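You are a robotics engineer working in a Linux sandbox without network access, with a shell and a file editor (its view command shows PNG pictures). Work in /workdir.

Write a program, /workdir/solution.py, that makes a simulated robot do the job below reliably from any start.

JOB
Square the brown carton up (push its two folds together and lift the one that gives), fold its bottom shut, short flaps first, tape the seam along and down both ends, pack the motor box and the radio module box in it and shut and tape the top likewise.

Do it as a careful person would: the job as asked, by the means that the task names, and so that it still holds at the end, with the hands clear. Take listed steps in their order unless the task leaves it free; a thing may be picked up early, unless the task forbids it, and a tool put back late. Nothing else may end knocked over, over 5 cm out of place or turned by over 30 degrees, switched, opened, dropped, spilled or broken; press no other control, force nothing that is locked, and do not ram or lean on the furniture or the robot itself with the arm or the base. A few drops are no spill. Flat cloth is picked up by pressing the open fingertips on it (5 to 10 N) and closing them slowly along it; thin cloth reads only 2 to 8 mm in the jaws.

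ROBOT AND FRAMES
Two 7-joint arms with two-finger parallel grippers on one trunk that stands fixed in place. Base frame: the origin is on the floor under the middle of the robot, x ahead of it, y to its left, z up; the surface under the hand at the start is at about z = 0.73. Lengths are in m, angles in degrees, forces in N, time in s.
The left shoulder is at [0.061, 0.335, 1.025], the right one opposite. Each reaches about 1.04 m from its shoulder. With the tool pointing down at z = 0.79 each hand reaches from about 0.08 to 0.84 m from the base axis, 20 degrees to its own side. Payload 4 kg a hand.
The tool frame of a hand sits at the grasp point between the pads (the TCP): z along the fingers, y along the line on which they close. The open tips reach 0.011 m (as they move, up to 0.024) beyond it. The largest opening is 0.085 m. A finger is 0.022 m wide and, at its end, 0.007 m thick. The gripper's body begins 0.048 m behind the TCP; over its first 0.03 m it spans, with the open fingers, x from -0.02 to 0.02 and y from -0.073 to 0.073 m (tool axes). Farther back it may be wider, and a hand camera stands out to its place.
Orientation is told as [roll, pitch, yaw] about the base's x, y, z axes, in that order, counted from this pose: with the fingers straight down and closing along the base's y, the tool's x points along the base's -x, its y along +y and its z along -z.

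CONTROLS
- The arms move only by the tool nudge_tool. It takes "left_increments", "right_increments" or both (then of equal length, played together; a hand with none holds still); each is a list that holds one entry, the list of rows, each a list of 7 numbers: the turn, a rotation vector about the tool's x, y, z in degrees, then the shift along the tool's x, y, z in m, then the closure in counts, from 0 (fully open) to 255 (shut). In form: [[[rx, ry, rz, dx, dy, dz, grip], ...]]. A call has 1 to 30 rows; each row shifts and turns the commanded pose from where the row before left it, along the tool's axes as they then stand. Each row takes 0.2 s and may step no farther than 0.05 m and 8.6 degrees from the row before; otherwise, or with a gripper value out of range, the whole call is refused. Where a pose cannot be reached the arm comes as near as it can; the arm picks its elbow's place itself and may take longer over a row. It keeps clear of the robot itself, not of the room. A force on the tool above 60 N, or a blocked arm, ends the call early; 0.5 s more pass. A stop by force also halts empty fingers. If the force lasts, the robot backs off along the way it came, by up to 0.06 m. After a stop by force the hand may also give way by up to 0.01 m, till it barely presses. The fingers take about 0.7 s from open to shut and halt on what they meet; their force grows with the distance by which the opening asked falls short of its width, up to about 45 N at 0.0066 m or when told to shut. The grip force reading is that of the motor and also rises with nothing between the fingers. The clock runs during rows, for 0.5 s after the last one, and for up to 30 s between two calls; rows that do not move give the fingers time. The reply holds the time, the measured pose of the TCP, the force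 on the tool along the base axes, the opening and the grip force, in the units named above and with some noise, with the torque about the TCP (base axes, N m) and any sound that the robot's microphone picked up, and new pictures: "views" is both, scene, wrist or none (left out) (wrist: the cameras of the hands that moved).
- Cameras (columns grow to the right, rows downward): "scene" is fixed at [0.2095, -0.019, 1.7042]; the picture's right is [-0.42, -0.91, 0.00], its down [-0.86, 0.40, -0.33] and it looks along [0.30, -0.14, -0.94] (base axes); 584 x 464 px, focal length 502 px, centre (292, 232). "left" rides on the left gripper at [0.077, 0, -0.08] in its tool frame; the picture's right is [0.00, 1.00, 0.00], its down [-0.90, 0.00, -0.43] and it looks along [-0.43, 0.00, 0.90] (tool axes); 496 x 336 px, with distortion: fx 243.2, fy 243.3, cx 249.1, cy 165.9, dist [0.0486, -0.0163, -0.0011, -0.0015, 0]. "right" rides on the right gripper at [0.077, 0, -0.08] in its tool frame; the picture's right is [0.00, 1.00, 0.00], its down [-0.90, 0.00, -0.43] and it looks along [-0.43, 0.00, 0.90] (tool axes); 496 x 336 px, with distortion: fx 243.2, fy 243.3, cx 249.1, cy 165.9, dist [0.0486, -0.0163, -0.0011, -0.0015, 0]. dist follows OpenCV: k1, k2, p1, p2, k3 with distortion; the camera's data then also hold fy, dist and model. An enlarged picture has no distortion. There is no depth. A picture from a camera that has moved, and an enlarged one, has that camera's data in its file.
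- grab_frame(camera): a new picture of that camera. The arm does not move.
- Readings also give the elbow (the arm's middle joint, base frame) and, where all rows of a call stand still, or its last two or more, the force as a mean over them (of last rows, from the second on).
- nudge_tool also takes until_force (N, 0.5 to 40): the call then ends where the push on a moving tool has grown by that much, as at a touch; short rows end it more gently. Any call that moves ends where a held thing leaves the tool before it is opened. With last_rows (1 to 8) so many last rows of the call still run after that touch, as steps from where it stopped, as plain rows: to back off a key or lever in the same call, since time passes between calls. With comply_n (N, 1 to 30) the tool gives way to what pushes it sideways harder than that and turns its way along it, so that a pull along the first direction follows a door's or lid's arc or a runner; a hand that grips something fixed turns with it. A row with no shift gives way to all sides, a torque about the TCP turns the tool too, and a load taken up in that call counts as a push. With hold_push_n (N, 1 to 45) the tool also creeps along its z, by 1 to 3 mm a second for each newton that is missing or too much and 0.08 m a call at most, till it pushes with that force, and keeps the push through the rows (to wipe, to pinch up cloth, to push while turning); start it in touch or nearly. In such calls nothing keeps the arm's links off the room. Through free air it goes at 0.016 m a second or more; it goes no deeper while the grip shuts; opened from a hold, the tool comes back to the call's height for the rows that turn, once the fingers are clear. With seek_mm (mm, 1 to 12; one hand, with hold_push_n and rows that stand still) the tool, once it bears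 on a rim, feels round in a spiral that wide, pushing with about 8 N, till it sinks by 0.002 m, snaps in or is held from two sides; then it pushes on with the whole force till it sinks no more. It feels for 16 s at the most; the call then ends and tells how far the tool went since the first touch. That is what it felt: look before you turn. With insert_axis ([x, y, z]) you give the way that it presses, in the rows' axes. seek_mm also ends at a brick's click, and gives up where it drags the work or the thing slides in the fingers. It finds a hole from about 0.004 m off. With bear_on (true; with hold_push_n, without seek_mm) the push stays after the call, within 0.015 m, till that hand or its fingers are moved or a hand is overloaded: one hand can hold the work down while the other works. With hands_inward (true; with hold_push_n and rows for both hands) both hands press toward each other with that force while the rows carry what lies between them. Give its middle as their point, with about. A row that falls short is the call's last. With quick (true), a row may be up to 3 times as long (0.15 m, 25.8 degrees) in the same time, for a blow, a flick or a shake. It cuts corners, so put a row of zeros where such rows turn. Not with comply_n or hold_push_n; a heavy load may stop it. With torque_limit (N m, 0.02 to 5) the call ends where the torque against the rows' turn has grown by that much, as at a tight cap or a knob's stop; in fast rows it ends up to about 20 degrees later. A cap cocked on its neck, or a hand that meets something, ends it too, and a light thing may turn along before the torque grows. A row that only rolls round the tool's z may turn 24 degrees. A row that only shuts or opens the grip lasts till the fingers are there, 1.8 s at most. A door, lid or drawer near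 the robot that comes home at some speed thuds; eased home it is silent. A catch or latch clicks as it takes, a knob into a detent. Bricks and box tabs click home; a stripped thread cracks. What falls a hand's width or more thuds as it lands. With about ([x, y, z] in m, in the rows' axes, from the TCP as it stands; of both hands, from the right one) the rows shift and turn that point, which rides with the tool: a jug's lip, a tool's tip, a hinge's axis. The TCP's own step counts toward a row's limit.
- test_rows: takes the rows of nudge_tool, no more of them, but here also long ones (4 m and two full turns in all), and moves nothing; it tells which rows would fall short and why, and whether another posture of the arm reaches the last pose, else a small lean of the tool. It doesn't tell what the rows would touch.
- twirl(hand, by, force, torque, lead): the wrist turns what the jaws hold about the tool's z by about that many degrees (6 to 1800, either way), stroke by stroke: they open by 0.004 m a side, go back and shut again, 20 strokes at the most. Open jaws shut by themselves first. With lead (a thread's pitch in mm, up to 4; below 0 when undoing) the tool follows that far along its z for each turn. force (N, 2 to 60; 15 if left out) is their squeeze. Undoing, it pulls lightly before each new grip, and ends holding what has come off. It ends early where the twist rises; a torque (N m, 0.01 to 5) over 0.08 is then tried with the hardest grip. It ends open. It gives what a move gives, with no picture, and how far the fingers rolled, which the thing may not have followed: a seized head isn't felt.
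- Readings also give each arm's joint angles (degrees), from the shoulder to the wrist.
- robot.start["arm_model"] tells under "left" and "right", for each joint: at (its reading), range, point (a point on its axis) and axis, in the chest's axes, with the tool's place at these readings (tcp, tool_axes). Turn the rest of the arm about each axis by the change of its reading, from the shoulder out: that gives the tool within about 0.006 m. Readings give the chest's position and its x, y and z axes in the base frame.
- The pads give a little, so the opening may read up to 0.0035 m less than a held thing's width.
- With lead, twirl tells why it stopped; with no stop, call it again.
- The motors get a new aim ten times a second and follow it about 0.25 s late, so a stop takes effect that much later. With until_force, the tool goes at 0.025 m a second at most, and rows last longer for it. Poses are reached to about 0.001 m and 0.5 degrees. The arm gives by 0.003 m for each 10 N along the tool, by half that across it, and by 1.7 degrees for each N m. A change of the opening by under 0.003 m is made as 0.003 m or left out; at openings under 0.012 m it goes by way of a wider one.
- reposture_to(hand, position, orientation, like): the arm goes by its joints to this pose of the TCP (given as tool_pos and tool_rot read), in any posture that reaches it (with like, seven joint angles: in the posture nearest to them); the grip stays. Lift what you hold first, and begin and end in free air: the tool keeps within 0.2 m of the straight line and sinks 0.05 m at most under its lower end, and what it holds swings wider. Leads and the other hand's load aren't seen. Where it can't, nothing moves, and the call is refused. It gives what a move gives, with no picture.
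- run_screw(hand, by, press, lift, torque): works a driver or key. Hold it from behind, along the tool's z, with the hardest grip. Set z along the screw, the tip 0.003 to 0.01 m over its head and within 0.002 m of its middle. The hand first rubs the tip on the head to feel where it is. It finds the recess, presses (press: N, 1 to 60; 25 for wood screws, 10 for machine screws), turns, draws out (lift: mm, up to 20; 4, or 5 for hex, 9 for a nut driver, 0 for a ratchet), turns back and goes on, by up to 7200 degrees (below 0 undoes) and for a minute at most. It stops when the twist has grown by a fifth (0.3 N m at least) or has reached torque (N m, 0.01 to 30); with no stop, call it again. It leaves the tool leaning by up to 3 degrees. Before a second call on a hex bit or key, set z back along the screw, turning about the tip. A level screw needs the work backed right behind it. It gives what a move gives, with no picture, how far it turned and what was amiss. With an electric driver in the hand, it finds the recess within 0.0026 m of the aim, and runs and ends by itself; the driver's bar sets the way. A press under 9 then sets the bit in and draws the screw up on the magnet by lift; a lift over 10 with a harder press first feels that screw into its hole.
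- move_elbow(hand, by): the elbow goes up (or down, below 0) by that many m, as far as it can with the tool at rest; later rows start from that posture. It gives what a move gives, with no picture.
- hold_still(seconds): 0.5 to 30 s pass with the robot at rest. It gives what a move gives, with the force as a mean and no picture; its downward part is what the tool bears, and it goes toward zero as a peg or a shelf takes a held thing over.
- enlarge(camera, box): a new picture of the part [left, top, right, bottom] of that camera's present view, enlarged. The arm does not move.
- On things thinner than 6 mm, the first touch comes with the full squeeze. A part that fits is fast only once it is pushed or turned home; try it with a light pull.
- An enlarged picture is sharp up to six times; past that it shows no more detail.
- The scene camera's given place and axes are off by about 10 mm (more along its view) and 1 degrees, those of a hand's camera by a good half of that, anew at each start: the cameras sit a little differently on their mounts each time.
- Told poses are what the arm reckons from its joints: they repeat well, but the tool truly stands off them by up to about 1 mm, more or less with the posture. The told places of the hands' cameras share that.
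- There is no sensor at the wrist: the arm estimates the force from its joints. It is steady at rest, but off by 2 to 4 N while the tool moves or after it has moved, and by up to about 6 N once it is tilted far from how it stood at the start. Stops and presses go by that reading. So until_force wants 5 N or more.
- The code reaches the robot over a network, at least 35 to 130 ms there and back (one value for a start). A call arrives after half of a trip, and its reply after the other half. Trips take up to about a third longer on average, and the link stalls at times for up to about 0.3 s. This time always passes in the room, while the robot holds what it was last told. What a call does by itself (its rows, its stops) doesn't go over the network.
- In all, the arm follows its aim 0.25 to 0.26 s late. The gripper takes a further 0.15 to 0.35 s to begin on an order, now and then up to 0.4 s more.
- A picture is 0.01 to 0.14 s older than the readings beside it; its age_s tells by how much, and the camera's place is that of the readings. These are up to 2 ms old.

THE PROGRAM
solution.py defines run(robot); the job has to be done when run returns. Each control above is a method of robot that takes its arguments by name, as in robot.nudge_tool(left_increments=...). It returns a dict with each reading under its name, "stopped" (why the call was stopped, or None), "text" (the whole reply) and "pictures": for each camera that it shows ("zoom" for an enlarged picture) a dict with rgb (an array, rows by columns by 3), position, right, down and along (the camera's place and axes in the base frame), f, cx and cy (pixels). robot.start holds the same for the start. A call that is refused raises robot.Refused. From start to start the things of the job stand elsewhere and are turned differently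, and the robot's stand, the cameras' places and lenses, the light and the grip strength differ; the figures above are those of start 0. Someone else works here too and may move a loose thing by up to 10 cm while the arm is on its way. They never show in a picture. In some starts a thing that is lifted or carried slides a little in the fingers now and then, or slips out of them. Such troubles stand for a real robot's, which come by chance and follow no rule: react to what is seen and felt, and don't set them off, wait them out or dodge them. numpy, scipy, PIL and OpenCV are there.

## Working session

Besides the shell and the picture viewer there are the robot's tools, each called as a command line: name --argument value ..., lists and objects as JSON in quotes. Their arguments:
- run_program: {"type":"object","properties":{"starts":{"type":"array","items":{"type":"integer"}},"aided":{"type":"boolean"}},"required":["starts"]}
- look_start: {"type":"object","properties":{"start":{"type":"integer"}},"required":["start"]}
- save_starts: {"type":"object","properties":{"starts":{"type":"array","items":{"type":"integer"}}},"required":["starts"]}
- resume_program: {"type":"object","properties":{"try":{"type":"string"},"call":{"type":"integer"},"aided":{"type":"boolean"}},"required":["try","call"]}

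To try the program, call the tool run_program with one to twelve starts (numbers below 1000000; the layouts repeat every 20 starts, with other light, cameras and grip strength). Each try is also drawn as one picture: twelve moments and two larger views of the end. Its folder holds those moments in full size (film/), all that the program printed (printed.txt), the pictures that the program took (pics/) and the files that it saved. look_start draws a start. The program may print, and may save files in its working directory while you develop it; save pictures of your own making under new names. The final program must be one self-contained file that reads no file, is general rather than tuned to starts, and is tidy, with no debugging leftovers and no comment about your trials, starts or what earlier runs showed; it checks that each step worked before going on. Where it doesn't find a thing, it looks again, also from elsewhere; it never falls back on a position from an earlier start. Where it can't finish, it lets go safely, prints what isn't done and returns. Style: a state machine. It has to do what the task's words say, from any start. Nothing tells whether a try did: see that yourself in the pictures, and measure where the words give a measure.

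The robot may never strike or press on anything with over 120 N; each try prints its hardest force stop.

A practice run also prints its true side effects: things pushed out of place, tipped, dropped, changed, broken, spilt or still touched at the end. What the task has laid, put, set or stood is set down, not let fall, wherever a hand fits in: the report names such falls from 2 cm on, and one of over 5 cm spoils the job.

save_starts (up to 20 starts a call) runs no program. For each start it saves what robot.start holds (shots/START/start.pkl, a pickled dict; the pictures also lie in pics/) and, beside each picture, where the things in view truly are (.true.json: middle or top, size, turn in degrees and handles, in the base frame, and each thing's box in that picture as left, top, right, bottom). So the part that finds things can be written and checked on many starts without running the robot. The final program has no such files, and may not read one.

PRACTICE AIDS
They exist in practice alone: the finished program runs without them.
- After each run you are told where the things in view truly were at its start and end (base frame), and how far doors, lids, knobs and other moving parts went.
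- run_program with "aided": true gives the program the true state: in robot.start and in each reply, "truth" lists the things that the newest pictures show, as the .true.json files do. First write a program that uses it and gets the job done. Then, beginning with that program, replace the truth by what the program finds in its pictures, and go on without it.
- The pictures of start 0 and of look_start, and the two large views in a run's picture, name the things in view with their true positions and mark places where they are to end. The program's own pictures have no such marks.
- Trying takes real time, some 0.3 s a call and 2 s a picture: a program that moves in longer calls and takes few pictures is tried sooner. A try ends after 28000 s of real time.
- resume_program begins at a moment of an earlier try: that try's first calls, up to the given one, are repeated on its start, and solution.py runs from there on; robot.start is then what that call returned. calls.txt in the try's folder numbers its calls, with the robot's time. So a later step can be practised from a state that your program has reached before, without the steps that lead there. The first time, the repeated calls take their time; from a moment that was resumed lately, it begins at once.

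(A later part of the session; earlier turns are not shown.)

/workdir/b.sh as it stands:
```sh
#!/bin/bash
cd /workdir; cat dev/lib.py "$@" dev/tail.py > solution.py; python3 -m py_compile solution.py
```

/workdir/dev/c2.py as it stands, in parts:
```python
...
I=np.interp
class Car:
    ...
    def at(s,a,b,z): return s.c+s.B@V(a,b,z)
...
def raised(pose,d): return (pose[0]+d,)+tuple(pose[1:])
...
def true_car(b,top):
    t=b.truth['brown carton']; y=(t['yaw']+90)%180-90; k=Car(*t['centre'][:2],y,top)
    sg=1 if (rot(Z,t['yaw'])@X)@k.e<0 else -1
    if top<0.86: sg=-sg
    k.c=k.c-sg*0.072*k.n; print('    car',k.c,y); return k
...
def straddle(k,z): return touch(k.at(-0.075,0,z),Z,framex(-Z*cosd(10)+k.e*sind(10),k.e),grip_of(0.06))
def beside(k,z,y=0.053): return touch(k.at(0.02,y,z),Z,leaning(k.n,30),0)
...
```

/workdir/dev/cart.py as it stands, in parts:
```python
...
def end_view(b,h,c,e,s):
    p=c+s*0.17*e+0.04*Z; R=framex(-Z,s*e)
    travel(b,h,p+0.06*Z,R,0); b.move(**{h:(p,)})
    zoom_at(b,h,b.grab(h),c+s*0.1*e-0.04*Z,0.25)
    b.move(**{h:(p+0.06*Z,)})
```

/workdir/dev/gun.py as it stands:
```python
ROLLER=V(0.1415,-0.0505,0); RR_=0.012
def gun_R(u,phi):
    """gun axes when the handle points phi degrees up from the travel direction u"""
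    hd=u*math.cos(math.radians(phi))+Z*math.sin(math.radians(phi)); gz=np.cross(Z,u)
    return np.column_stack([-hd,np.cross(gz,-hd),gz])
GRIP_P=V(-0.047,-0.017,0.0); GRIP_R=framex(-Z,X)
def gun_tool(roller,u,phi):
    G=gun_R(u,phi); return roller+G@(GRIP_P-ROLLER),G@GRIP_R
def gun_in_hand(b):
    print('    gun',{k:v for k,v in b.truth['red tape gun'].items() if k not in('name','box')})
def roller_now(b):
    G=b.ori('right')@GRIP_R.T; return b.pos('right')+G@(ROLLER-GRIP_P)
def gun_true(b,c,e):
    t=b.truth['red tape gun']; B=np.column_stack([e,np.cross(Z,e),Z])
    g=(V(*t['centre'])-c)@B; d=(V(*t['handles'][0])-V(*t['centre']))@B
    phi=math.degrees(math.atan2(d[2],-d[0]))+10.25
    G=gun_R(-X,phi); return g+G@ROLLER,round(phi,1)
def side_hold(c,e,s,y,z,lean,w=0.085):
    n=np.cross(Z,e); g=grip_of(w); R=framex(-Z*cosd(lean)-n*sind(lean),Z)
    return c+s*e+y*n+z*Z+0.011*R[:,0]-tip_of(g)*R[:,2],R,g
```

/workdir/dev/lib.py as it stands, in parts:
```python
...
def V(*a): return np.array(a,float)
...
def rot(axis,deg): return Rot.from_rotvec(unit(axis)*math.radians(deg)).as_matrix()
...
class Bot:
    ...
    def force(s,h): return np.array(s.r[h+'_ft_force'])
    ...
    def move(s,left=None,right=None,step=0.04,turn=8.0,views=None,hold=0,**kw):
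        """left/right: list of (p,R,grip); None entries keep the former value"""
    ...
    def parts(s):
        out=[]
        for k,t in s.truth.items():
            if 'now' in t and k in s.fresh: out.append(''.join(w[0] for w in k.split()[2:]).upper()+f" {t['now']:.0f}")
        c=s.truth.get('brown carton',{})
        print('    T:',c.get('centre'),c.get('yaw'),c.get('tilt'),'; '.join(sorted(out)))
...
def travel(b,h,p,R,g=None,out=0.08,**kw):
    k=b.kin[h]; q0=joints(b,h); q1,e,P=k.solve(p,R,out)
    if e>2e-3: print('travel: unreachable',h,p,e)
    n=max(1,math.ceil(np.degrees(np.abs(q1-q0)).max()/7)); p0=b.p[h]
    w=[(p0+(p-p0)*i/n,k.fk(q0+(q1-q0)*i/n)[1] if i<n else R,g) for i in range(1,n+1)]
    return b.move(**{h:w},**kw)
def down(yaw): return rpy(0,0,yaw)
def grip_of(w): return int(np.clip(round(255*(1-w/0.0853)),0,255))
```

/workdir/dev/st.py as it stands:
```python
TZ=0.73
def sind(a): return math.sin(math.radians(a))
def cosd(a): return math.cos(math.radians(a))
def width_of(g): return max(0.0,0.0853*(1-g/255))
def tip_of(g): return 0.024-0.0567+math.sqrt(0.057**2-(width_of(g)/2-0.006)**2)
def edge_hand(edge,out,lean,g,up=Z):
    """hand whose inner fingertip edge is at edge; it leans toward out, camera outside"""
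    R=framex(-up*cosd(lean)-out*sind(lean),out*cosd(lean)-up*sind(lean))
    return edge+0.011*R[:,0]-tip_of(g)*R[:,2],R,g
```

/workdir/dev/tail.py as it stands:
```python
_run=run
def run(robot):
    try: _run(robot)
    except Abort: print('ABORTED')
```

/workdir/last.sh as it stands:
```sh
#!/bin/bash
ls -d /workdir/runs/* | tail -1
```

View /workdir/start0/pics/000_scene.png

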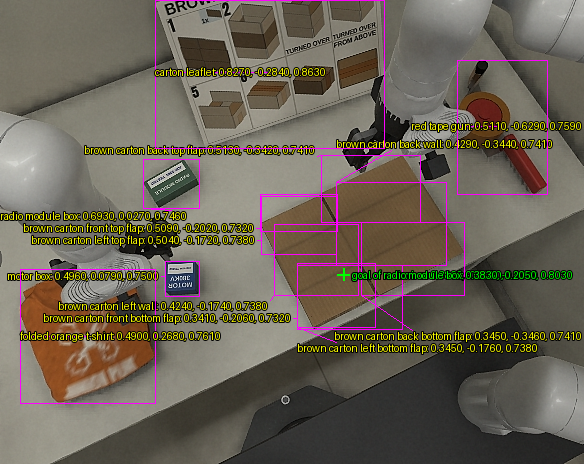

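```bash
cd /workdir; cat > dev/e13.py <<'E'
def run(robot):
    b=Bot(robot); b.g={'left':grip_of(0.06),'right':255}
    k=Car(0.4926,-0.0555,15,0.899); u=-k.e; B=k.B
    def look(tag):
        r=b.r; hd=[l for l in r['text'].split('\n') if 'heard' in l]
        print(tag,r['time_s'],'FR',(b.force('right')@B).round(1),'M',(V(*r['right_moment'])@B).round(2),'roller',(roller_now(b)-k.c)@B,*gun_true(b,k.c,k.e),hd); return bool(hd)
    gt=lambda s,z,phi,y=0: gun_tool(k.at(s,y,z),u,phi)
    for phi in(92,96,100):
        b.move(right=gt(0.128,-0.06,phi),step=0.01,turn=4,views='scene'); look('off')
        b.move(right=gt(0.109,-0.06,phi),step=0.004,hold=2,views='scene'); got=look('press %d'%phi)
        for z in(-0.05,-0.04,-0.03,-0.02,-0.01):
            b.move(right=gt(0.109,z,phi),step=0.005,hold=1,views='scene'); got|=look('  %.3f'%z)
        if got: break
        b.move(right=gt(0.128,-0.01,phi),step=0.01)
    b.parts()
E
./b.sh dev/st.py dev/gun.py dev/cart.py dev/c2.py dev/e13.py; ls runs | tail -12; grep -n "" runs/026_start0/printed.txt | cut -c1-260 | head -60
```

```text
024_start0
025_start0
026_start0
027_start0
028_start0
029_start0
030_start0
031_start0
032_start0
033_start0
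034_start0
035_start0
1:    (went on: stopped in row 23 (left hand): the held thing left the tool; the comma )
2:[3] hold t=198.2 stop=stopped in row 23 (left hand): the held thing left the tool; the commanded pose is now the measured one
3:    l [0.433, -0.0789, 0.9183] [-0.5, -0.5, 15.1] err [0. 0. 0.] 0.0 F [0.2, 1.2, 6.8] M [-0.06, 0.11, -0.11] w 0.0607 1.4 q [27, 44, -40, 74, 29, 70, 96]
4:    T: [0.474, 0.006, 0.849] -165.0 90 BBF 87; BTF 5; BW 91; FBF 88; FTF -1; LBF 90; LTF 0; LW 89; RBF 90; RTF 0; RW 89
5:[5] grip t=205.7 stop=None
6:    r [0.4643, -0.6464, 0.759] [0.1, -0.3, 179.9] err [ 0.3 -0.4  0. ] 0.3 F [-2.6, 0.5, 2.5] M [0.05, 0.22, 0.12] w 0.0221 44.9 q [-54, 51, -27, 91, 31, 45, 12]
7:[8] ready t=218.9 stop=None
8:    r [0.664, -0.0162, 1.1148] [86.4, -88.1, 18.5] err [-0.9 -0.8 -1.4] 0.2 F [1.9, 0.8, -3.7] M [0.11, -0.25, 0.34] w 0.0221 44.5 q [-9, 69, -39, 40, -52, 89, -80]
9:    gun {'centre': [0.679, -0.012, 1.069], 'size': [0.307, 0.125, 0.058], 'yaw': -156.0, 'tilt': 90, 'foot_top_z': [0.913, 1.224], 'handles': [[0.666, -0.015, 1.163]]}
10:[9] near t=221.6 stop=None
11:    l [0.4332, -0.0795, 0.9183] [-0.5, -0.5, 15.1] err [ 0.2 -0.6  0. ] 0.0 F [-0.1, 0.9, 7.3] M [0.02, 0.13, -0.05] w 0.0607 1.7 q [27, 44, -40, 74, 29, 70, 96]
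12:    r [0.6545, -0.0194, 1.0243] [88.2, -88.0, 16.7] err [-0.8 -1.4 -1.9] 0.1 F [1.6, 0.1, -4.1] M [0.2, -0.08, 0.28] w 0.0221 45.1 q [-10, 74, -37, 46, -51, 87, -69]
13:[10] press t=224.4 stop=None
14:    l [0.4325, -0.08, 0.9183] [-0.5, -0.4, 15.1] err [-0.5 -1.1  0. ] 0.1 F [-1.6, 1.1, 7.6] M [-0.08, 0.05, 0.01] w 0.0607 2.1 q [27, 44, -40, 74, 29, 70, 96]
15:    r [0.6341, -0.0256, 1.0264] [78.2, -89.5, 26.7] err [ 2.  -1.4  0.2] 1.5 F [4.9, 1.3, -3.2] M [0.45, -1.0, -0.03] w 0.0221 44.9 q [-13, 72, -38, 54, -51, 84, -65]
16:    T: [0.472, 0.007, 0.849] -165.0 90 BBF 85; BTF 3; BW 91; FBF 90; FTF -0; LBF 90; LTF 0; LW 89; RBF 90; RTF 0; RW 89
17:    roller [ 0.1125 -0.0022 -0.0608]
18:[13] up t=228.7 stop=None
19:    l [0.4319, -0.0802, 0.9184] [-0.5, -0.4, 15.1] err [-1.1 -1.3  0.1] 0.1 F [-2.5, 1.0, 7.8] M [-0.08, 0.06, 0.02] w 0.0607 2.5 q [27, 44, -40, 74, 29, 70, 96]
20:    r [0.6334, -0.0256, 1.0805] [70.1, -89.4, 34.8] err [ 1.3 -1.4 -0.7] 1.5 F [4.4, 1.6, -6.4] M [0.69, -0.84, -0.19] w 0.0221 45.3 q [-13, 67, -39, 53, -52, 85, -70]
21:    > heard: rip, rip
22:    T: [0.472, 0.007, 0.849] -165.0 90 BBF 85; BTF 3; BW 91; FBF 90; FTF -0; LBF 90; LTF 0; LW 89; RBF 90; RTF 0; RW 89
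23:    roller [ 0.1116 -0.0023 -0.0067]
24:[16] top t=233.4 stop=None
25:    l [0.43, -0.0813, 0.9175] [-0.6, -0.2, 14.9] err [-3.  -2.4 -0.8] 0.4 F [-3.6, -0.2, 5.6] M [-0.04, 0.14, 0.06] w 0.0607 2.1 q [27, 44, -40, 74, 28, 70, 96]
26:    r [0.5919, -0.0372, 1.0962] [-97.3, -88.6, -158.1] err [ 4.3 -1.1  4. ] 3.4 F [9.6, 3.3, 0.4] M [1.12, -1.73, -0.02] w 0.0251 44.6 q [-18, 62, -42, 66, -53, 81, -63]
27:    > heard: rip
28:    T: [0.469, 0.006, 0.849] -165.0 90 BBF 86; BTF 3; BW 91; FBF 90; FTF -0; LBF 90; LTF 0; LW 89; RBF 90; RTF 0; RW 89
29:    roller [ 0.075  -0.0014  0.0079]
30:{'name': 'red tape gun', 'centre': [0.616, -0.031, 1.053], 'size': [0.307, 0.125, 0.058], 'yaw': 16.0, 'tilt': 90, 'foot_top_z': [0.891, 1.214], 'handles': [[0.585, -0.039, 1.142]]} {'brown carton right top flap', 'brown carton front top flap', 'brown carto
```

resume_program --try "033_start0" --call 59 --aided true

```text
start 0: the program ran to its end; ended at 245 s after 24 calls; force stops 0; side effects: carton back bottom is still touched; carton front bottom is still touched; tape gun is still touched; picture: runs/036_start0/film.png
truly, at the start (base frame, m): brown carton middle [0.425, -0.204, 0.732], turned -88.0 degrees; motor box middle [0.496, 0.079, 0.75], turned 68.0 degrees; brown carton inside top [0.383, -0.205, 0.803], turned -88.0 degrees; radio module box middle [0.693, 0.027, 0.746], turned 99.0 degrees; brown carton back wall middle [0.429, -0.344, 0.741], turned to 178.0 degrees (shut 90.0, open 0.0); brown carton back top flap middle [0.513, -0.342, 0.741], turned to 0.0 degrees (shut 90.0, open 0.0); brown carton front top flap middle [0.509, -0.202, 0.732], turned to 0.0 degrees (shut 90.0, open 0.0); brown carton back bottom flap middle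 [0.345, -0.346, 0.741], turned to 0.0 degrees (shut 90.0, open 0.0); brown carton left wall middle [0.424, -0.174, 0.738], turned to 2.0 degrees (shut 90.0, open 0.0); brown carton left top flap middle [0.504, -0.172, 0.738], turned to 0.0 degrees (shut 90.0, open 0.0); folded orange t-shirt middle [0.49, 0.268, 0.761], turned -89.0 degrees; brown carton front bottom flap middle [0.341, -0.206, 0.732], turned to 0.0 degrees (shut 90.0, open 0.0); brown carton left bottom flap middle [0.345, -0.176, 0.738], turned to 0.0 degrees (shut 90.0, open 0.0); carton leaflet middle [0.827, -0.284, 0.863], turned -94.0 degrees; red tape gun middle [0.511, -0.629, 0.759], turned 0.0 degrees
truly, at the end (base frame, m): brown carton middle [0.474, 0.013, 0.849], turned -165.0 degrees; motor box middle [0.69, 0.218, 0.75], turned 90.0 degrees; brown carton inside top [0.493, -0.056, 0.891], turned -165.0 degrees; radio module box middle [0.693, 0.027, 0.746], turned 99.0 degrees; brown carton right bottom flap middle [0.43, -0.073, 0.894], turned to 89.4 degrees (shut 90.0, open 0.0); red tape gun middle [0.69, -0.004, 1.021], turned -166.0 degrees; brown carton right wall middle [0.395, -0.083, 0.849], turned to 89.8 degrees (shut 90.0, open 0.0); brown carton back bottom flap middle [0.503, -0.091, 0.9], turned to 86.0 degrees (shut 90.0, open 0.0); brown carton front bottom flap middle [0.484, -0.021, 0.899], turned to 86.5 degrees (shut 90.0, open 0.0); brown carton back wall middle [0.512, -0.125, 0.849], turned to 90.2 degrees (shut 90.0, open 0.0); brown carton left bottom flap middle [0.557, -0.038, 0.894], turned to 89.4 degrees (shut 90.0, open 0.0); brown carton right top flap middle [0.395, -0.083, 0.769], turned to 0.1 degrees (shut 90.0, open 0.0); brown carton front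 top flap middle [0.475, 0.013, 0.765], turned to 0.7 degrees (shut 90.0, open 0.0); folded orange t-shirt middle [0.489, 0.27, 0.761], turned -90.0 degrees; carton leaflet middle [0.827, -0.284, 0.863], turned -94.0 degrees; folded orange t-shirt middle [0.493, 0.274, 0.74], turned -92.0 degrees
truly, parts that move: brown carton back wall turns from 90 (shut) to 0 (open) degrees: 178 at the start, 90.1 to 178 on the way, 90.2 at the end; brown carton back top flap turns from 90 (shut) to 0 (open) degrees: 0 at the start, 0 to 0 on the way, 0 at the end; brown carton front top flap turns from 90 (shut) to 0 (open) degrees: 0 at the start, 0 to 0.8 on the way, 0.7 at the end; brown carton back bottom flap turns from 90 (shut) to 0 (open) degrees: 0 at the start, 0 to 86 on the way, 86 at the end; brown carton left wall turns from 90 (shut) to 0 (open) degrees: 2 at the start, 2 to 2 on the way, 2 at the end; brown carton left top flap turns from 90 (shut) to 0 (open) degrees: 0 at the start, 0 to 0 on the way, 0 at the end; brown carton front bottom flap turns from 90 (shut) to 0 (open) degrees: 0 at the start, 0 to 86.5 on the way, 86.5 at the end; brown carton left bottom flap turns from 90 (shut) to 0 (open) degrees: 0 at the start, 0 to 89.4 on the way, 89.4 at the end
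154 -0.0019 -0.0606] [ 0.1164 -0.0019 -0.0582] 90.3 []
  -0.050 215.8 FR [ 3.7  0.  -4.1] M [ 0.03 -0.88  0.02] roller [ 0.1148 -0.0017 -0.0507] [ 0.1164 -0.0019 -0.0492] 90.3 []
  -0.040 217.1 FR [ 3.5  0.1 -5.3] M [ 0.18 -0.79 -0.07] roller [ 0.1145 -0.0016 -0.0413] [ 0.1164 -0.0019 -0.0392] 90.3 []
  -0.030 218.3 FR [ 4.8 -0.8 -4.5] M [ 0.07 -0.82  0.2 ] roller [ 0.1145 -0.0014 -0.0305] [ 0.1166 -0.0019 -0.0283] 90.2 []
  -0.020 219.6 FR [ 3.5  0.4 -3.6] M [-0.02 -0.82 -0.03] roller [ 0.1143 -0.0014 -0.0211] [ 0.1164 -0.0019 -0.0192] 90.3 []
  -0.010 220.8 FR [ 2.8  0.5 -5.1] M [ 0.25 -0.87 -0.11] roller [ 0.114  -0.0006 -0.0103] [ 0.1159 -0.0007 -0.0083] 90.2 []
off 223.9 FR [ 0.3  0.1 -4.6] M [ 0.21 -0.2   0.19] roller [ 0.1292 -0.0014 -0.0606] [ 0.1315 -0.0009 -0.0592] 95.3 []
press 96 226.0 FR [ 3.7 -0.4 -3.8] M [ 0.28 -0.74  0.09] roller [ 0.1148 -0.0021 -0.0603] [ 0.115  -0.0023 -0.0579] 94.7 []
  -0.050 227.2 FR [ 4.1 -1.1 -4.4] M [ 0.17 -0.85  0.01] roller [ 0.1147 -0.0021 -0.0511] [ 0.1149 -0.0023 -0.0489] 94.7 []
  -0.040 228.5 FR [ 3.8  0.1 -5.1] M [ 0.29 -0.79 -0.02] roller [ 0.1142 -0.0017 -0.0413] [ 0.1156 -0.0014 -0.0391] 94.5 []
  -0.030 229.7 FR [ 4.3  0.2 -3.1] M [-0.02 -0.81  0.01] roller [ 0.1139 -0.0013 -0.031 ] [ 0.1151 -0.0014 -0.0289] 94.7 []
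  -0.020 231.0 FR [ 1.1 -0.1 -4.2] M [ 0.06 -0.79 -0.33] roller [ 0.114  -0.0014 -0.021 ] [ 0.1176 -0.0016 -0.0196] 94.1 []
  -0.010 232.2 FR [ 3.2  0.2 -4.9] M [ 0.2  -0.71 -0.19] roller [ 0.1137 -0.0017 -0.0106] [ 0.1151 -0.0014 -0.0089] 94.7 []
off 235.8 FR [ 0.9 -1.2 -4.2] M [ 0.02 -0.39  0.22] roller [ 0.1299 -0.0023 -0.0602] [ 0.1314 -0.0016 -0.058 ] 99.7 []
press 100 237.9 FR [ 3.1 -0.6 -4.5] M [ 0.1  -0.92 -0.04] roller [ 0.1142 -0.0021 -0.0601] [ 0.1167 -0.002  -0.0587] 98.3 []
  -0.050 239.1 FR [ 4.1 -0.7 -4.5] M [ 0.05 -0.83  0.07] roller [ 0.1146 -0.0018 -0.0499] [ 0.1167 -0.002  -0.0487] 98.3 []
  -0.040 240.4 FR [ 3.5 -0.3 -4.1] M [ 0.07 -0.86  0.1 ] roller [ 0.114  -0.0016 -0.0405] [ 0.1167 -0.002  -0.0387] 98.3 []
  -0.030 241.7 FR [ 3.6 -0.6 -5.3] M [ 0.1  -0.91  0.07] roller [ 0.1138 -0.0015 -0.0303] [ 0.1147 -0.0008 -0.0279] 98.9 []
  -0.020 243.0 FR [ 3.7 -0.1 -3.9] M [-0.09 -0.83  0.08] roller [ 0.1136 -0.0016 -0.0203] [ 0.1144 -0.0018 -0.0189] 98.9 []
  -0.010 244.2 FR [ 3.  -0.4 -4.1] M [ 0.06 -0.78  0.  ] roller [ 0.1135 -0.0018 -0.0104] [ 0.1167 -0.002  -0.0097] 98.3 []
    T: [0.474, 0.013, 0.849] -165.0 90 BBF 86; BW 90; FBF 86; FTF 1; LBF 89; RBF 89; RTF 0; RW 90
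```

```bash
cd /workdir; cat > dev/e13.py <<'E'
def run(robot):
    b=Bot(robot); b.g={'left':grip_of(0.06),'right':255}
    k=Car(0.4926,-0.0555,15,0.899); u=-k.e; B=k.B
    def look(tag):
        r=b.r; hd=[l for l in r['text'].split('\n') if 'heard' in l]
        print(tag,r['time_s'],'FR',(b.force('right')@B).round(1),'M',(V(*r['right_moment'])@B).round(2),'FL',(b.force('left')@B).round(1),'roller',(roller_now(b)-k.c)@B,*gun_true(b,k.c,k.e),hd); return bool(hd)
    gt=lambda s,z,phi,y=0: gun_tool(k.at(s,y,z),u,phi)
    b.move(left=straddle(k,-0.005),step=0.003)
    phi=90
    for s,zl in((0.106,-0.005),(0.103,-0.005),(0.108,-0.012),(0.104,-0.012)):
        b.move(right=gt(0.128,-0.06,phi),left=straddle(k,zl),step=0.01,turn=4,views='scene'); look('off'); b.parts()
        b.move(right=gt(s,-0.06,phi),step=0.004,hold=2,views='scene'); got=look('press %.3f'%s)
        for z in(-0.04,-0.02,-0.01):
            b.move(right=gt(s,z,phi),step=0.005,hold=1,views='scene'); got|=look('  %.3f'%z)
        if got: break
        b.move(right=gt(0.128,-0.01,phi),step=0.01)
    b.parts()
E
./b.sh dev/st.py dev/gun.py dev/cart.py dev/c2.py dev/e13.py
```

```text
(no output)
```

resume_program --try "033_start0" --call 59 --aided true

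```text
start 0: the program ran to its end; ended at 220 s after 6 calls; force stops 0; side effects: carton back bottom is still touched; carton front bottom is still touched; tape gun is still touched; picture: runs/037_start0/film.png
truly, at the start (base frame, m): brown carton middle [0.425, -0.204, 0.732], turned -88.0 degrees; motor box middle [0.496, 0.079, 0.75], turned 68.0 degrees; brown carton inside top [0.383, -0.205, 0.803], turned -88.0 degrees; radio module box middle [0.693, 0.027, 0.746], turned 99.0 degrees; brown carton back wall middle [0.429, -0.344, 0.741], turned to 178.0 degrees (shut 90.0, open 0.0); brown carton back top flap middle [0.513, -0.342, 0.741], turned to 0.0 degrees (shut 90.0, open 0.0); brown carton front top flap middle [0.509, -0.202, 0.732], turned to 0.0 degrees (shut 90.0, open 0.0); brown carton back bottom flap middle [0.345, -0.346, 0.741], turned to 0.0 degrees (shut 90.0, open 0.0); brown carton left wall middle [0.424, -0.174, 0.738], turned to 2.0 degrees (shut 90.0, open 0.0); brown carton left top flap middle [0.504, -0.172, 0.738], turned to 0.0 degrees (shut 90.0, open 0.0); folded orange t-shirt middle [0.49, 0.268, 0.761], turned -89.0 degrees; brown carton front bottom flap middle [0.341, -0.206, 0.732], turned to 0.0 degrees (shut 90.0, open 0.0); brown carton left bottom flap middle [0.345, -0.176, 0.738], turned to 0.0 degrees (shut 90.0, open 0.0); carton leaflet middle [0.827, -0.284, 0.863], turned -94.0 degrees; red tape gun middle [0.511, -0.629, 0.759], turned 0.0 degrees
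truly, at the end (base frame, m): brown carton middle [0.473, 0.014, 0.85], turned -165.0 degrees; motor box middle [0.69, 0.218, 0.75], turned 90.0 degrees; brown carton inside top [0.491, -0.056, 0.892], turned -165.0 degrees; radio module box middle [0.693, 0.027, 0.746], turned 99.0 degrees; brown carton right bottom flap middle [0.427, -0.073, 0.894], turned to 90.0 degrees (shut 90.0, open 0.0); red tape gun middle [0.648, -0.016, 1.033], turned 10.0 degrees; brown carton right wall middle [0.393, -0.083, 0.849], turned to 89.9 degrees (shut 90.0, open 0.0); brown carton back bottom flap middle [0.501, -0.091, 0.898], turned to 90.3 degrees (shut 90.0, open 0.0); brown carton front bottom flap middle [0.481, -0.021, 0.898], turned to 90.3 degrees (shut 90.0, open 0.0); brown carton back wall middle [0.511, -0.125, 0.85], turned to 90.1 degrees (shut 90.0, open 0.0); brown carton left bottom flap middle [0.555, -0.038, 0.896], turned to 90.0 degrees (shut 90.0, open 0.0); brown carton front top flap middle [0.474, 0.013, 0.766], turned to 1.2 degrees (shut 90.0, open 0.0); brown carton left wall middle [0.59, -0.029, 0.852], turned to 89.9 degrees (shut 90.0, open 0.0); folded orange t-shirt middle [0.489, 0.27, 0.761], turned -90.0 degrees; folded orange t-shirt middle [0.493, 0.274, 0.74], turned -92.0 degrees; carton leaflet middle [0.827, -0.284, 0.863], turned -94.0 degrees
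truly, parts that move: brown carton back wall turns from 90 (shut) to 0 (open) degrees: 178 at the start, 90.1 to 178 on the way, 90.1 at the end; brown carton back top flap turns from 90 (shut) to 0 (open) degrees: 0 at the start, 0 to 0 on the way, 0 at the end; brown carton front top flap turns from 90 (shut) to 0 (open) degrees: 0 at the start, 0 to 1.2 on the way, 1.2 at the end; brown carton back bottom flap turns from 90 (shut) to 0 (open) degrees: 0 at the start, 0 to 90.3 on the way, 90.3 at the end; brown carton left wall turns from 90 (shut) to 0 (open) degrees: 2 at the start, 2 to 89.9 on the way, 89.9 at the end; brown carton left top flap turns from 90 (shut) to 0 (open) degrees: 0 at the start, 0 to 0 on the way, 0 at the end; brown carton front bottom flap turns from 90 (shut) to 0 (open) degrees: 0 at the start, 0 to 90.3 on the way, 90.3 at the end; brown carton left bottom flap turns from 90 (shut) to 0 (open) degrees: 0 at the start, 0 to 90 on the way, 90 at the end
off 213.6 FR [ 0.7  0.4 -4.4] M [ 0.05 -0.28  0.05] FL [-0.2 -1.  12.7] roller [ 0.1284 -0.0006 -0.0609] [ 0.1283 -0.0009 -0.0583] 90.2 []
    T: [0.474, 0.014, 0.849] -165.0 90 BBF 90; BW 90; FBF 90; FTF 1; LBF 90; RBF 90; RW 90
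press 0.106 215.8 FR [ 5.2  0.1 -3.9] M [ 0.28 -1.04  0.07] FL [-2.  -0.7 13. ] roller [ 0.1134 -0.0016 -0.0602] [ 0.1154 -0.0021 -0.0584] 87.8 []
  -0.040 217.5 FR [ 4.   0.5 -5.2] M [ 0.18 -0.97 -0.13] FL [-3.  -0.5 13.2] roller [ 0.1121 -0.0018 -0.0408] [ 0.1154 -0.0021 -0.0394] 87.8 ['heard: rip']
  -0.020 219.2 FR [ 4.2  0.2 -4.1] M [-0.13 -1.   -0.04] FL [-3.3 -0.5 13.2] roller [ 0.1116 -0.0015 -0.0207] [ 0.1154 -0.0021 -0.0194] 87.8 ['heard: rip']
  -0.010 220.4 FR [ 4.1  0.7 -5.5] M [ 0.23 -0.95  0.  ] FL [-3.5 -0.4 13.2] roller [ 0.1114 -0.0016 -0.0111] [ 0.1154 -0.0021 -0.0094] 87.8 ['heard: rip']
    T: [0.473, 0.014, 0.85] -165.0 90 BBF 90; BW 90; FBF 90; FTF 1; LBF 90; LW 90; RBF 90; RW 90
```

```bash
cd /workdir; cat $(./last.sh)/printed.txt | cut -c1-220
```

```text
off 213.6 FR [ 0.7  0.4 -4.4] M [ 0.05 -0.28  0.05] FL [-0.2 -1.  12.7] roller [ 0.1284 -0.0006 -0.0609] [ 0.1283 -0.0009 -0.0583] 90.2 []
    T: [0.474, 0.014, 0.849] -165.0 90 BBF 90; BW 90; FBF 90; FTF 1; LBF 90; RBF 90; RW 90
press 0.106 215.8 FR [ 5.2  0.1 -3.9] M [ 0.28 -1.04  0.07] FL [-2.  -0.7 13. ] roller [ 0.1134 -0.0016 -0.0602] [ 0.1154 -0.0021 -0.0584] 87.8 []
  -0.040 217.5 FR [ 4.   0.5 -5.2] M [ 0.18 -0.97 -0.13] FL [-3.  -0.5 13.2] roller [ 0.1121 -0.0018 -0.0408] [ 0.1154 -0.0021 -0.0394] 87.8 ['heard: rip']
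  -0.020 219.2 FR [ 4.2  0.2 -4.1] M [-0.13 -1.   -0.04] FL [-3.3 -0.5 13.2] roller [ 0.1116 -0.0015 -0.0207] [ 0.1154 -0.0021 -0.0194] 87.8 ['heard: rip']
  -0.010 220.4 FR [ 4.1  0.7 -5.5] M [ 0.23 -0.95  0.  ] FL [-3.5 -0.4 13.2] roller [ 0.1114 -0.0016 -0.0111] [ 0.1154 -0.0021 -0.0094] 87.8 ['heard: rip']
    T: [0.473, 0.014, 0.85] -165.0 90 BBF 90; BW 90; FBF 90; FTF 1; LBF 90; LW 90; RBF 90; RW 90
```

```bash
cd /workdir; python3 - <<'E'
s=open('dev/e13.py').read()
s=s.replace("    b.move(left=straddle(k,-0.005),step=0.003)\n","")
s=s.replace("for s,zl in((0.106,-0.005),(0.103,-0.005),(0.108,-0.012),(0.104,-0.012)):","for s,zl in((0.106,None),(0.103,None),(0.114,-0.005),(0.112,-0.005),(0.110,-0.005),(0.108,-0.005)):")
s=s.replace("left=straddle(k,zl),","left=None if zl is None else straddle(k,zl),")
open('dev/e13.py','w').write(s)
E
./b.sh dev/st.py dev/gun.py dev/cart.py dev/c2.py dev/e13.py
```

```text
(no output)
```

resume_program --try "033_start0" --call 59 --aided true

```text
start 0: the program ran to its end; ended at 219 s after 5 calls; force stops 0; side effects: carton back bottom is still touched; carton front bottom is still touched; tape gun is still touched; picture: runs/038_start0/film.png
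truly, at the start (base frame, m): brown carton middle [0.425, -0.204, 0.732], turned -88.0 degrees; motor box middle [0.496, 0.079, 0.75], turned 68.0 degrees; brown carton inside top [0.383, -0.205, 0.803], turned -88.0 degrees; radio module box middle [0.693, 0.027, 0.746], turned 99.0 degrees; brown carton back wall middle [0.429, -0.344, 0.741], turned to 178.0 degrees (shut 90.0, open 0.0); brown carton back top flap middle [0.513, -0.342, 0.741], turned to 0.0 degrees (shut 90.0, open 0.0); brown carton front top flap middle [0.509, -0.202, 0.732], turned to 0.0 degrees (shut 90.0, open 0.0); brown carton back bottom flap middle [0.345, -0.346, 0.741], turned to 0.0 degrees (shut 90.0, open 0.0); brown carton left wall middle [0.424, -0.174, 0.738], turned to 2.0 degrees (shut 90.0, open 0.0); brown carton left top flap middle [0.504, -0.172, 0.738], turned to 0.0 degrees (shut 90.0, open 0.0); folded orange t-shirt middle [0.49, 0.268, 0.761], turned -89.0 degrees; brown carton front bottom flap middle [0.341, -0.206, 0.732], turned to 0.0 degrees (shut 90.0, open 0.0); brown carton left bottom flap middle [0.345, -0.176, 0.738], turned to 0.0 degrees (shut 90.0, open 0.0); carton leaflet middle [0.827, -0.284, 0.863], turned -94.0 degrees; red tape gun middle [0.511, -0.629, 0.759], turned 0.0 degrees
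truly, at the end (base frame, m): brown carton middle [0.473, 0.013, 0.85], turned -165.0 degrees; motor box middle [0.69, 0.218, 0.75], turned 90.0 degrees; brown carton inside top [0.492, -0.056, 0.892], turned -165.0 degrees; radio module box middle [0.693, 0.027, 0.746], turned 99.0 degrees; brown carton right bottom flap middle [0.428, -0.074, 0.894], turned to 89.4 degrees (shut 90.0, open 0.0); red tape gun middle [0.647, -0.016, 1.033], turned 12.0 degrees; brown carton right wall middle [0.394, -0.083, 0.849], turned to 89.8 degrees (shut 90.0, open 0.0); brown carton back bottom flap middle [0.501, -0.091, 0.901], turned to 86.0 degrees (shut 90.0, open 0.0); brown carton front bottom flap middle [0.482, -0.021, 0.9], turned to 86.5 degrees (shut 90.0, open 0.0); brown carton back wall middle [0.511, -0.126, 0.85], turned to 90.2 degrees (shut 90.0, open 0.0); brown carton left bottom flap middle [0.555, -0.039, 0.896], turned to 89.4 degrees (shut 90.0, open 0.0); brown carton front top flap middle [0.474, 0.013, 0.766], turned to 0.7 degrees (shut 90.0, open 0.0); folded orange t-shirt middle [0.489, 0.27, 0.761], turned -90.0 degrees; folded orange t-shirt middle [0.493, 0.274, 0.74], turned -92.0 degrees; carton leaflet middle [0.827, -0.284, 0.863], turned -94.0 degrees
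truly, parts that move: brown carton back wall turns from 90 (shut) to 0 (open) degrees: 178 at the start, 90.1 to 178 on the way, 90.2 at the end; brown carton back top flap turns from 90 (shut) to 0 (open) degrees: 0 at the start, 0 to 0 on the way, 0 at the end; brown carton front top flap turns from 90 (shut) to 0 (open) degrees: 0 at the start, 0 to 0.8 on the way, 0.7 at the end; brown carton back bottom flap turns from 90 (shut) to 0 (open) degrees: 0 at the start, 0 to 86 on the way, 86 at the end; brown carton left wall turns from 90 (shut) to 0 (open) degrees: 2 at the start, 2 to 2 on the way, 2 at the end; brown carton left top flap turns from 90 (shut) to 0 (open) degrees: 0 at the start, 0 to 0 on the way, 0 at the end; brown carton front bottom flap turns from 90 (shut) to 0 (open) degrees: 0 at the start, 0 to 86.5 on the way, 86.5 at the end; brown carton left bottom flap turns from 90 (shut) to 0 (open) degrees: 0 at the start, 0 to 89.4 on the way, 89.4 at the end
off 212.3 FR [-0.8 -0.9 -4. ] M [ 0.06 -0.36 -0.11] FL [-1.1 -0.1  8.9] roller [ 0.1284 -0.0006 -0.061 ] [ 0.1283 -0.0009 -0.0583] 90.2 []
    T: [0.474, 0.013, 0.849] -165.0 90 BBF 86; BW 90; FBF 86; FTF 1; LBF 89; RBF 89; RTF 0; RW 90
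press 0.106 214.6 FR [ 5.6 -0.7 -4. ] M [ 0.3  -1.05  0.2 ] FL [-2.5  0.4  9.1] roller [ 0.1139 -0.0012 -0.06  ] [ 0.1161 -0.0011 -0.0585] 87.6 []
  -0.040 216.2 FR [ 5.2  0.7 -4.6] M [ 0.08 -0.99  0.08] FL [-3.1  0.4  8.8] roller [ 0.1127 -0.002  -0.0407] [ 0.1157 -0.0021 -0.0385] 87.6 ['heard: rip']
  -0.020 217.8 FR [ 4.3 -0.1 -4.2] M [ 0.12 -1.01  0.04] FL [-3.3  0.3  8.8] roller [ 0.1123 -0.0019 -0.0208] [ 0.1154 -0.0021 -0.0194] 87.8 ['heard: rip']
  -0.010 219.1 FR [ 3.8 -0.1 -4.2] M [ 0.   -1.08 -0.1 ] FL [-3.8  0.3  9. ] roller [ 0.112  -0.0019 -0.0107] [ 0.113  -0.0018 -0.0089] 88.3 []
    T: [0.473, 0.013, 0.85] -165.0 90 BBF 86; BW 90; FBF 86; FTF 1; LBF 89; RBF 89; RW 90
```

```bash
cd /workdir; cat > dev/c3.py <<'E'
def rolled(k,s,z,beta,phi,N):
    """roller pressed with N on the outline point (s,z), whose normal stands beta degrees from e toward up"""
    n=V(cosd(beta),sind(beta)); P=V(s,z)+0.012*n
    d=0.1885*V(cosd(phi),-sind(phi))-0.0335*V(sind(phi),cosd(phi)); t=V(-d[1],d[0])
    P=P-N*(V(0.0011,0.0005)*n+0.05*(t@n)*t)
    return gun_tool(k.at(P[0],0,P[1]),-k.e,phi)
def tape(b,k,g0,gyaw,N=6.5):
    u=-k.e; B=k.B
    def look(tag):
        r=b.r; print(tag,r['time_s'],'FR',(b.force('right')@B).round(1),'M',(V(*r['right_moment'])@B).round(2),'w',r['right_grip_width'],'FL',(b.force('left')@B).round(1),'roller',((roller_now(b)-k.c)@B).round(3),*gun_true(b,k.c,k.e),[l for l in r['text'].split('\n') if 'heard' in l]); b.parts()
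    G=rot(Z,gyaw); p=g0+G@GRIP_P; R=G@GRIP_R
    travel(b,'right',p+0.15*Z,R,grip_of(0.06))
    travel(b,'left',*straddle(k,0.09)); b.move(left=[straddle(k,0.05),straddle(k,-0.009)],step=0.006,hold=2,views='scene'); look('hold')
    b.move(right=[(p,),(None,None,255)],step=0.02,hold=4)
    gt=lambda s,z,phi,y=0: gun_tool(k.at(s,y,z),u,phi)
    via=[(p+0.12*Z,R),(V(0.47,-0.42,0.93),rot(Z,k.yaw)@GRIP_R),(V(0.48,-0.33,1.06),gt(0,0,40)[1])]
    b.move(right=via+[gt(0.135,0.04,92,-0.12),gt(0.135,0.03,92),gt(0.128,-0.058,92)],step=0.025,turn=6,views='scene'); look('ready')
    b.move(right=rolled(k,0.104,-0.058,0,92,N),step=0.004,hold=2,views='scene'); look('press')
    b.move(right=rolled(k,0.104,-0.005,0,92,N),step=0.005,views='scene'); look('up')
    b.move(right=[rolled(k,*I(be,[0,90],[0.104,0.1])[None],I(be,[0,90],[-0.005,0]),be,92,N) for be in range(15,91,15)],step=0.005,views='scene'); look('corner')
    b.move(right=rolled(k,0.04,0,90,92,N+2),step=0.005,hold=2,views='scene'); look('top')
    b.move(left=[straddle(k,0.03),raised(straddle(k,0.06),0.14*k.n)],step=0.02); travel(b,'left',*beside(k,0.04,0.09))
    b.move(left=[beside(k,0.01),beside(k,-0.008)],step=0.005,hold=2,views='scene'); look('beside')
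    b.move(right=[rolled(k,s,0,90,I(s,[-0.1,0.04],[28,92]),N+1) for s in np.arange(0.03,-0.101,-0.01)],step=0.006,turn=3,hold=1,views='scene'); look('end')
    b.move(right=[rolled(k,I(be,[90,180],[-0.1,-0.104]),I(be,[90,180],[0,-0.005]),be,28,N) for be in range(100,181,10)],step=0.003,hold=1,views='scene'); look('corner')
    b.move(right=rolled(k,-0.104,-0.058,180,28,N),step=0.005,hold=1,views='scene'); look('down')
    b.move(right=[rolled(k,-0.104,-0.058,180,46,3),rolled(k,-0.104,-0.058,180,55,0)],turn=3,hold=1,views='scene'); look('cut')
    b.move(right=[gt(-0.135,-0.06,55),gt(-0.135,0.04,55,-0.06)]+via[::-1]+[(p+0.01*Z,)],step=0.025,turn=6); look('back')
    b.move(right=[(p+0.0005*Z,),(None,None,grip_of(0.06))],step=0.003,hold=3); b.move(right=(p+0.15*Z,),left=beside(k,0.1,0.15),views='scene'); b.parts(); gun_in_hand(b)
E
sed -i 's/\*I(be,\[0,90\],\[0.104,0.1\])\[None\]/I(be,[0,90],[0.104,0.1])/' dev/c3.py
cat > dev/e15.py <<'E'
def run(robot):
    b=Bot(robot); b.g={'left':0,'right':0}
    k=Car(0.4926,-0.0555,15,0.899)
    tape(b,k,V(0.511,-0.629,0.759),0)
    k=true_car(b,0.899)
    end_view(b,'left',k.c,k.e,-1); travel(b,'left',V(0.45,0.25,1.05),down(0))
    end_view(b,'right',k.c,k.e,1)
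E
./b.sh dev/st.py dev/gun.py dev/cart.py dev/c2.py dev/c3.py dev/e15.py
```

```text
(no output)
```

resume_program --try "033_start0" --call 53 --aided true

```text
start 0: the program crashed; ended at 273 s after 25 calls; force stops 0; side effects: none; picture: runs/039_start0/film.png
truly, at the start (base frame, m): brown carton middle [0.425, -0.204, 0.732], turned -88.0 degrees; motor box middle [0.496, 0.079, 0.75], turned 68.0 degrees; brown carton inside top [0.383, -0.205, 0.803], turned -88.0 degrees; radio module box middle [0.693, 0.027, 0.746], turned 99.0 degrees; brown carton back wall middle [0.429, -0.344, 0.741], turned to 178.0 degrees (shut 90.0, open 0.0); brown carton back top flap middle [0.513, -0.342, 0.741], turned to 0.0 degrees (shut 90.0, open 0.0); brown carton front top flap middle [0.509, -0.202, 0.732], turned to 0.0 degrees (shut 90.0, open 0.0); brown carton back bottom flap middle [0.345, -0.346, 0.741], turned to 0.0 degrees (shut 90.0, open 0.0); brown carton left wall middle [0.424, -0.174, 0.738], turned to 2.0 degrees (shut 90.0, open 0.0); brown carton left top flap middle [0.504, -0.172, 0.738], turned to 0.0 degrees (shut 90.0, open 0.0); folded orange t-shirt middle [0.49, 0.268, 0.761], turned -89.0 degrees; brown carton front bottom flap middle [0.341, -0.206, 0.732], turned to 0.0 degrees (shut 90.0, open 0.0); brown carton left bottom flap middle [0.345, -0.176, 0.738], turned to 0.0 degrees (shut 90.0, open 0.0); carton leaflet middle [0.827, -0.284, 0.863], turned -94.0 degrees; red tape gun middle [0.511, -0.629, 0.759], turned 0.0 degrees
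truly, at the end (base frame, m): brown carton middle [0.495, 0.025, 0.849], turned -159.0 degrees; motor box middle [0.69, 0.218, 0.75], turned 90.0 degrees; brown carton inside top [0.521, -0.042, 0.891], turned -159.0 degrees; radio module box middle [0.693, 0.027, 0.746], turned 99.0 degrees; brown carton front bottom flap middle [0.508, -0.008, 0.897], turned to 90.0 degrees (shut 90.0, open 0.0); red tape gun middle [0.504, -0.631, 0.759], turned -1.0 degrees; brown carton left bottom flap middle [0.582, -0.018, 0.893], turned to 89.7 degrees (shut 90.0, open 0.0); brown carton right bottom flap middle [0.459, -0.066, 0.893], turned to 89.7 degrees (shut 90.0, open 0.0); brown carton back bottom flap middle [0.534, -0.076, 0.897], turned to 90.0 degrees (shut 90.0, open 0.0); brown carton left wall middle [0.616, -0.005, 0.849], turned to 89.9 degrees (shut 90.0, open 0.0); brown carton right wall middle [0.426, -0.079, 0.849], turned to 89.9 degrees (shut 90.0, open 0.0); brown carton front top flap middle [0.495, 0.024, 0.765], turned to 0.7 degrees (shut 90.0, open 0.0); brown carton back wall middle [0.547, -0.109, 0.849], turned to 90.1 degrees (shut 90.0, open 0.0); brown carton right top flap middle [0.426, -0.079, 0.769], turned to 0.1 degrees (shut 90.0, open 0.0); folded orange t-shirt middle [0.489, 0.27, 0.761], turned -90.0 degrees
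truly, parts that move: brown carton back wall turns from 90 (shut) to 0 (open) degrees: 178 at the start, 89.3 to 178 on the way, 90.1 at the end; brown carton back top flap turns from 90 (shut) to 0 (open) degrees: 0 at the start, -0.5 to 1.5 on the way, 1.2 at the end; brown carton front top flap turns from 90 (shut) to 0 (open) degrees: 0 at the start, -0.6 to 2.7 on the way, 0.7 at the end; brown carton back bottom flap turns from 90 (shut) to 0 (open) degrees: 0 at the start, 0 to 90.3 on the way, 90 at the end; brown carton left wall turns from 90 (shut) to 0 (open) degrees: 2 at the start, 2 to 90.7 on the way, 89.9 at the end; brown carton left top flap turns from 90 (shut) to 0 (open) degrees: 0 at the start, 0 to 0 on the way, 0 at the end; brown carton front bottom flap turns from 90 (shut) to 0 (open) degrees: 0 at the start, 0 to 90.3 on the way, 90 at the end; brown carton left bottom flap turns from 90 (shut) to 0 (open) degrees: 0 at the start, 0 to 111.8 on the way, 89.7 at the end
] -165.0 90 BBF 90; BTF 1; BW 90; FBF 90; FTF 0; LBF 90; LTF 0; LW 90; RBF 90; RTF 0; RW 90
corner 251.8 FR [-0.6  0.3 -1.7] M [-0.17 -0.11  0.15] w 0.0221 FL [-0.7  2.1 10.6] roller [-0.108  0.002  0.005] [-0.105   0.0019  0.0079] 28.1 []
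    T: [0.474, 0.013, 0.849] -165.0 90 BBF 90; BTF 1; BW 90; FBF 90; FTF 0; LBF 90; LTF 0; LW 90; RBF 90; RTF 0; RW 90
down 254.9 FR [-12.9  -0.9  14.6] M [ 0.26 -2.27  0.3 ] w 0.0267 FL [5.  2.2 7.8] roller [-0.107  0.009 -0.029] [-0.0911  0.0028  0.0054] 13.3 []
    T: [0.488, 0.017, 0.849] -162.0 90 BBF 90; BTF 1; BW 90; FBF 90; FTF 0; LBF 90; LTF 0; LW 90; RBF 90; RTF 0; RW 90
cut 257.5 FR [-17.8  -2.9  31.5] M [ 0.03 -2.5  -0.33] w 0.0297 FL [6.1 2.5 7.2] roller [-0.117  0.01  -0.033] [-0.0731  0.0019  0.0061] 33.3 []
    T: [0.501, 0.022, 0.849] -159.0 90 BBF 90; BTF 1; BW 90; FBF 90; FTF 0; LBF 90; LTF 0; LW 90; RBF 90; RTF 0; RW 90
back 268.4 FR [ 0.5 -0.3 -2.5] M [ 0.03  0.07 -0.08] w 0.0221 FL [4.4 2.2 8.7] roller [-0.009 -0.642 -0.128] [-0.0036 -0.555  -0.1933] 7.8 []
    T: [0.501, 0.021, 0.849] -159.0 90 BBF 90; BTF 2; BW 90; FBF 90; FTF -1; LBF 90; LTF 0; LW 90; RBF 90; RTF 0; RW 90
    (went on: stopped in row 3 (left hand): the held thing left the tool; the comman )
Traceback (most recent call last):
  File "solution.py", line 375, in run
    try: _run(robot)
         ~~~~^^^^^^^
  File "solution.py", line 369, in run
    tape(b,k,V(0.511,-0.629,0.759),0)
    ~~~~^^^^^^^^^^^^^^^^^^^^^^^^^^^^^
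  File "solution.py", line 365, in tape
    b.move(right=[(p+0.0005*Z,),(None,None,grip_of(0.06))],step=0.003,hold=3); b.move(right=(p+0.15*Z,),left=beside(k,0.1,0.15),views='scene'); b.parts(); gun_in_hand(b)
                                                                               ~~~~~~^^^^^^^^^^^^^^^^^^^^^^^^^^^^^^^^^^^^^^^^^^^^^^^^^^^^^^^^^
  File "solution.py", line 85, in move
    r=s.call('nudge_tool',**args,**kw)
  File "solution.py", line 47, in call
    return s.take(getattr(s.robot,name)(**kw))
                  ~~~~~~~~~~~~~~~~~~~~~^^^^^^
Refused: row 1 steps farther than a row can; nothing moved
```

```bash
cd /workdir; cat $(./last.sh)/printed.txt | cut -c1-250 | head -16; ls $(./last.sh)/pics | grep zoom
```

```text
hold 195.3 FR [-0.6 -0.4  0.8] M [0.03 0.   0.14] w 0.0604 FL [-1.8  0.5  9.9] roller [-0.007 -0.643  0.01 ] [-0.0004 -0.5587 -0.2149] 10.2 []
    T: [0.475, 0.013, 0.849] -165.0 90 BBF 90; BTF 1; BW 90; FBF 90; FTF 0; LBF 90; LTF 0; LW 90; RTF 0
ready 211.7 FR [ 0.1  0.2 -4.9] M [ 0.29 -0.31 -0.02] w 0.0221 FL [-1.9  0.7  9.7] roller [ 0.128 -0.    -0.058] [ 0.1284  0.0009 -0.0586] 92.0 []
    T: [0.475, 0.013, 0.849] -165.0 90 BBF 90; BTF 1; BW 90; FBF 90; FTF 0; LBF 90; LTF 0; LW 90; RTF 0
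press 214.3 FR [ 8.7 -0.3 -3.7] M [ 0.25 -1.59  0.1 ] w 0.0224 FL [-3.5  0.8  9.4] roller [ 0.11  -0.002 -0.055] [ 0.1163 -0.0001 -0.0575] 87.6 []
    T: [0.474, 0.012, 0.85] -165.0 90 BBF 90; BTF 1; BW 90; FBF 90; FTF -0; LBF 90; LTF 0; LW 90
up 217.2 FR [ 6.5  0.3 -5.2] M [ 0.25 -1.36 -0.17] w 0.0224 FL [-5.8  0.9  9.8] roller [ 0.107 -0.002 -0.003] [ 0.1123 -0.0006 -0.0049] 88.3 ['heard: rip, rip']
    T: [0.472, 0.012, 0.851] -165.0 90 BBF 90; BTF 1; BW 90; FBF 90; FTF -0; LBF 90; LTF 0; LW 90
corner 219.0 FR [ 1.3 -0.7 -3.7] M [-0.11 -0.42  0.04] w 0.0224 FL [-0.8  0.2  9.1] roller [ 0.103 -0.001  0.007] [0.1093 0.0011 0.0056] 90.1 ['heard: rip']
    T: [0.475, 0.012, 0.849] -165.0 90 BBF 90; BTF 1; BW 90; FBF 90; FTF -0; LBF 90; LTF 0; LW 90; RTF 0
top 222.5 FR [1.8 0.2 4.4] M [ 0.45 -0.02  0.13] w 0.0221 FL [-0.6 -0.   8.5] roller [0.043 0.002 0.012] [0.0458 0.0028 0.0107] 91.3 ['heard: rip, rip']
    T: [0.474, 0.012, 0.849] -165.0 90 BBF 90; BTF 1; BW 90; FBF 90; FTF -0; LBF 90; LTF 0; LW 90; RTF 0
    (went on: stopped in row 3 (left hand): the held thing left the tool; the comman )
beside 233.5 FR [ 1.1  0.9 -4.7] M [ 0.24 -0.08  0.19] w 0.0221 FL [-0.7  1.9 10.5] roller [0.042 0.002 0.012] [0.0452 0.0019 0.0118] 91.4 []
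    T: [0.474, 0.013, 0.849] -165.0 90 BBF 90; BTF 1; BW 90; FBF 90; FTF 0; LBF 90; LTF 0; LW 90; RBF 90; RTF 0; RW 90
end 249.2 FR [ 1.3  0.9 -1.5] M [-0.02 -0.19  0.42] w 0.0221 FL [-0.6  2.  10.7] roller [-0.109  0.002  0.004] [-0.1069  0.0024  0.006 ] 28.0 []
```

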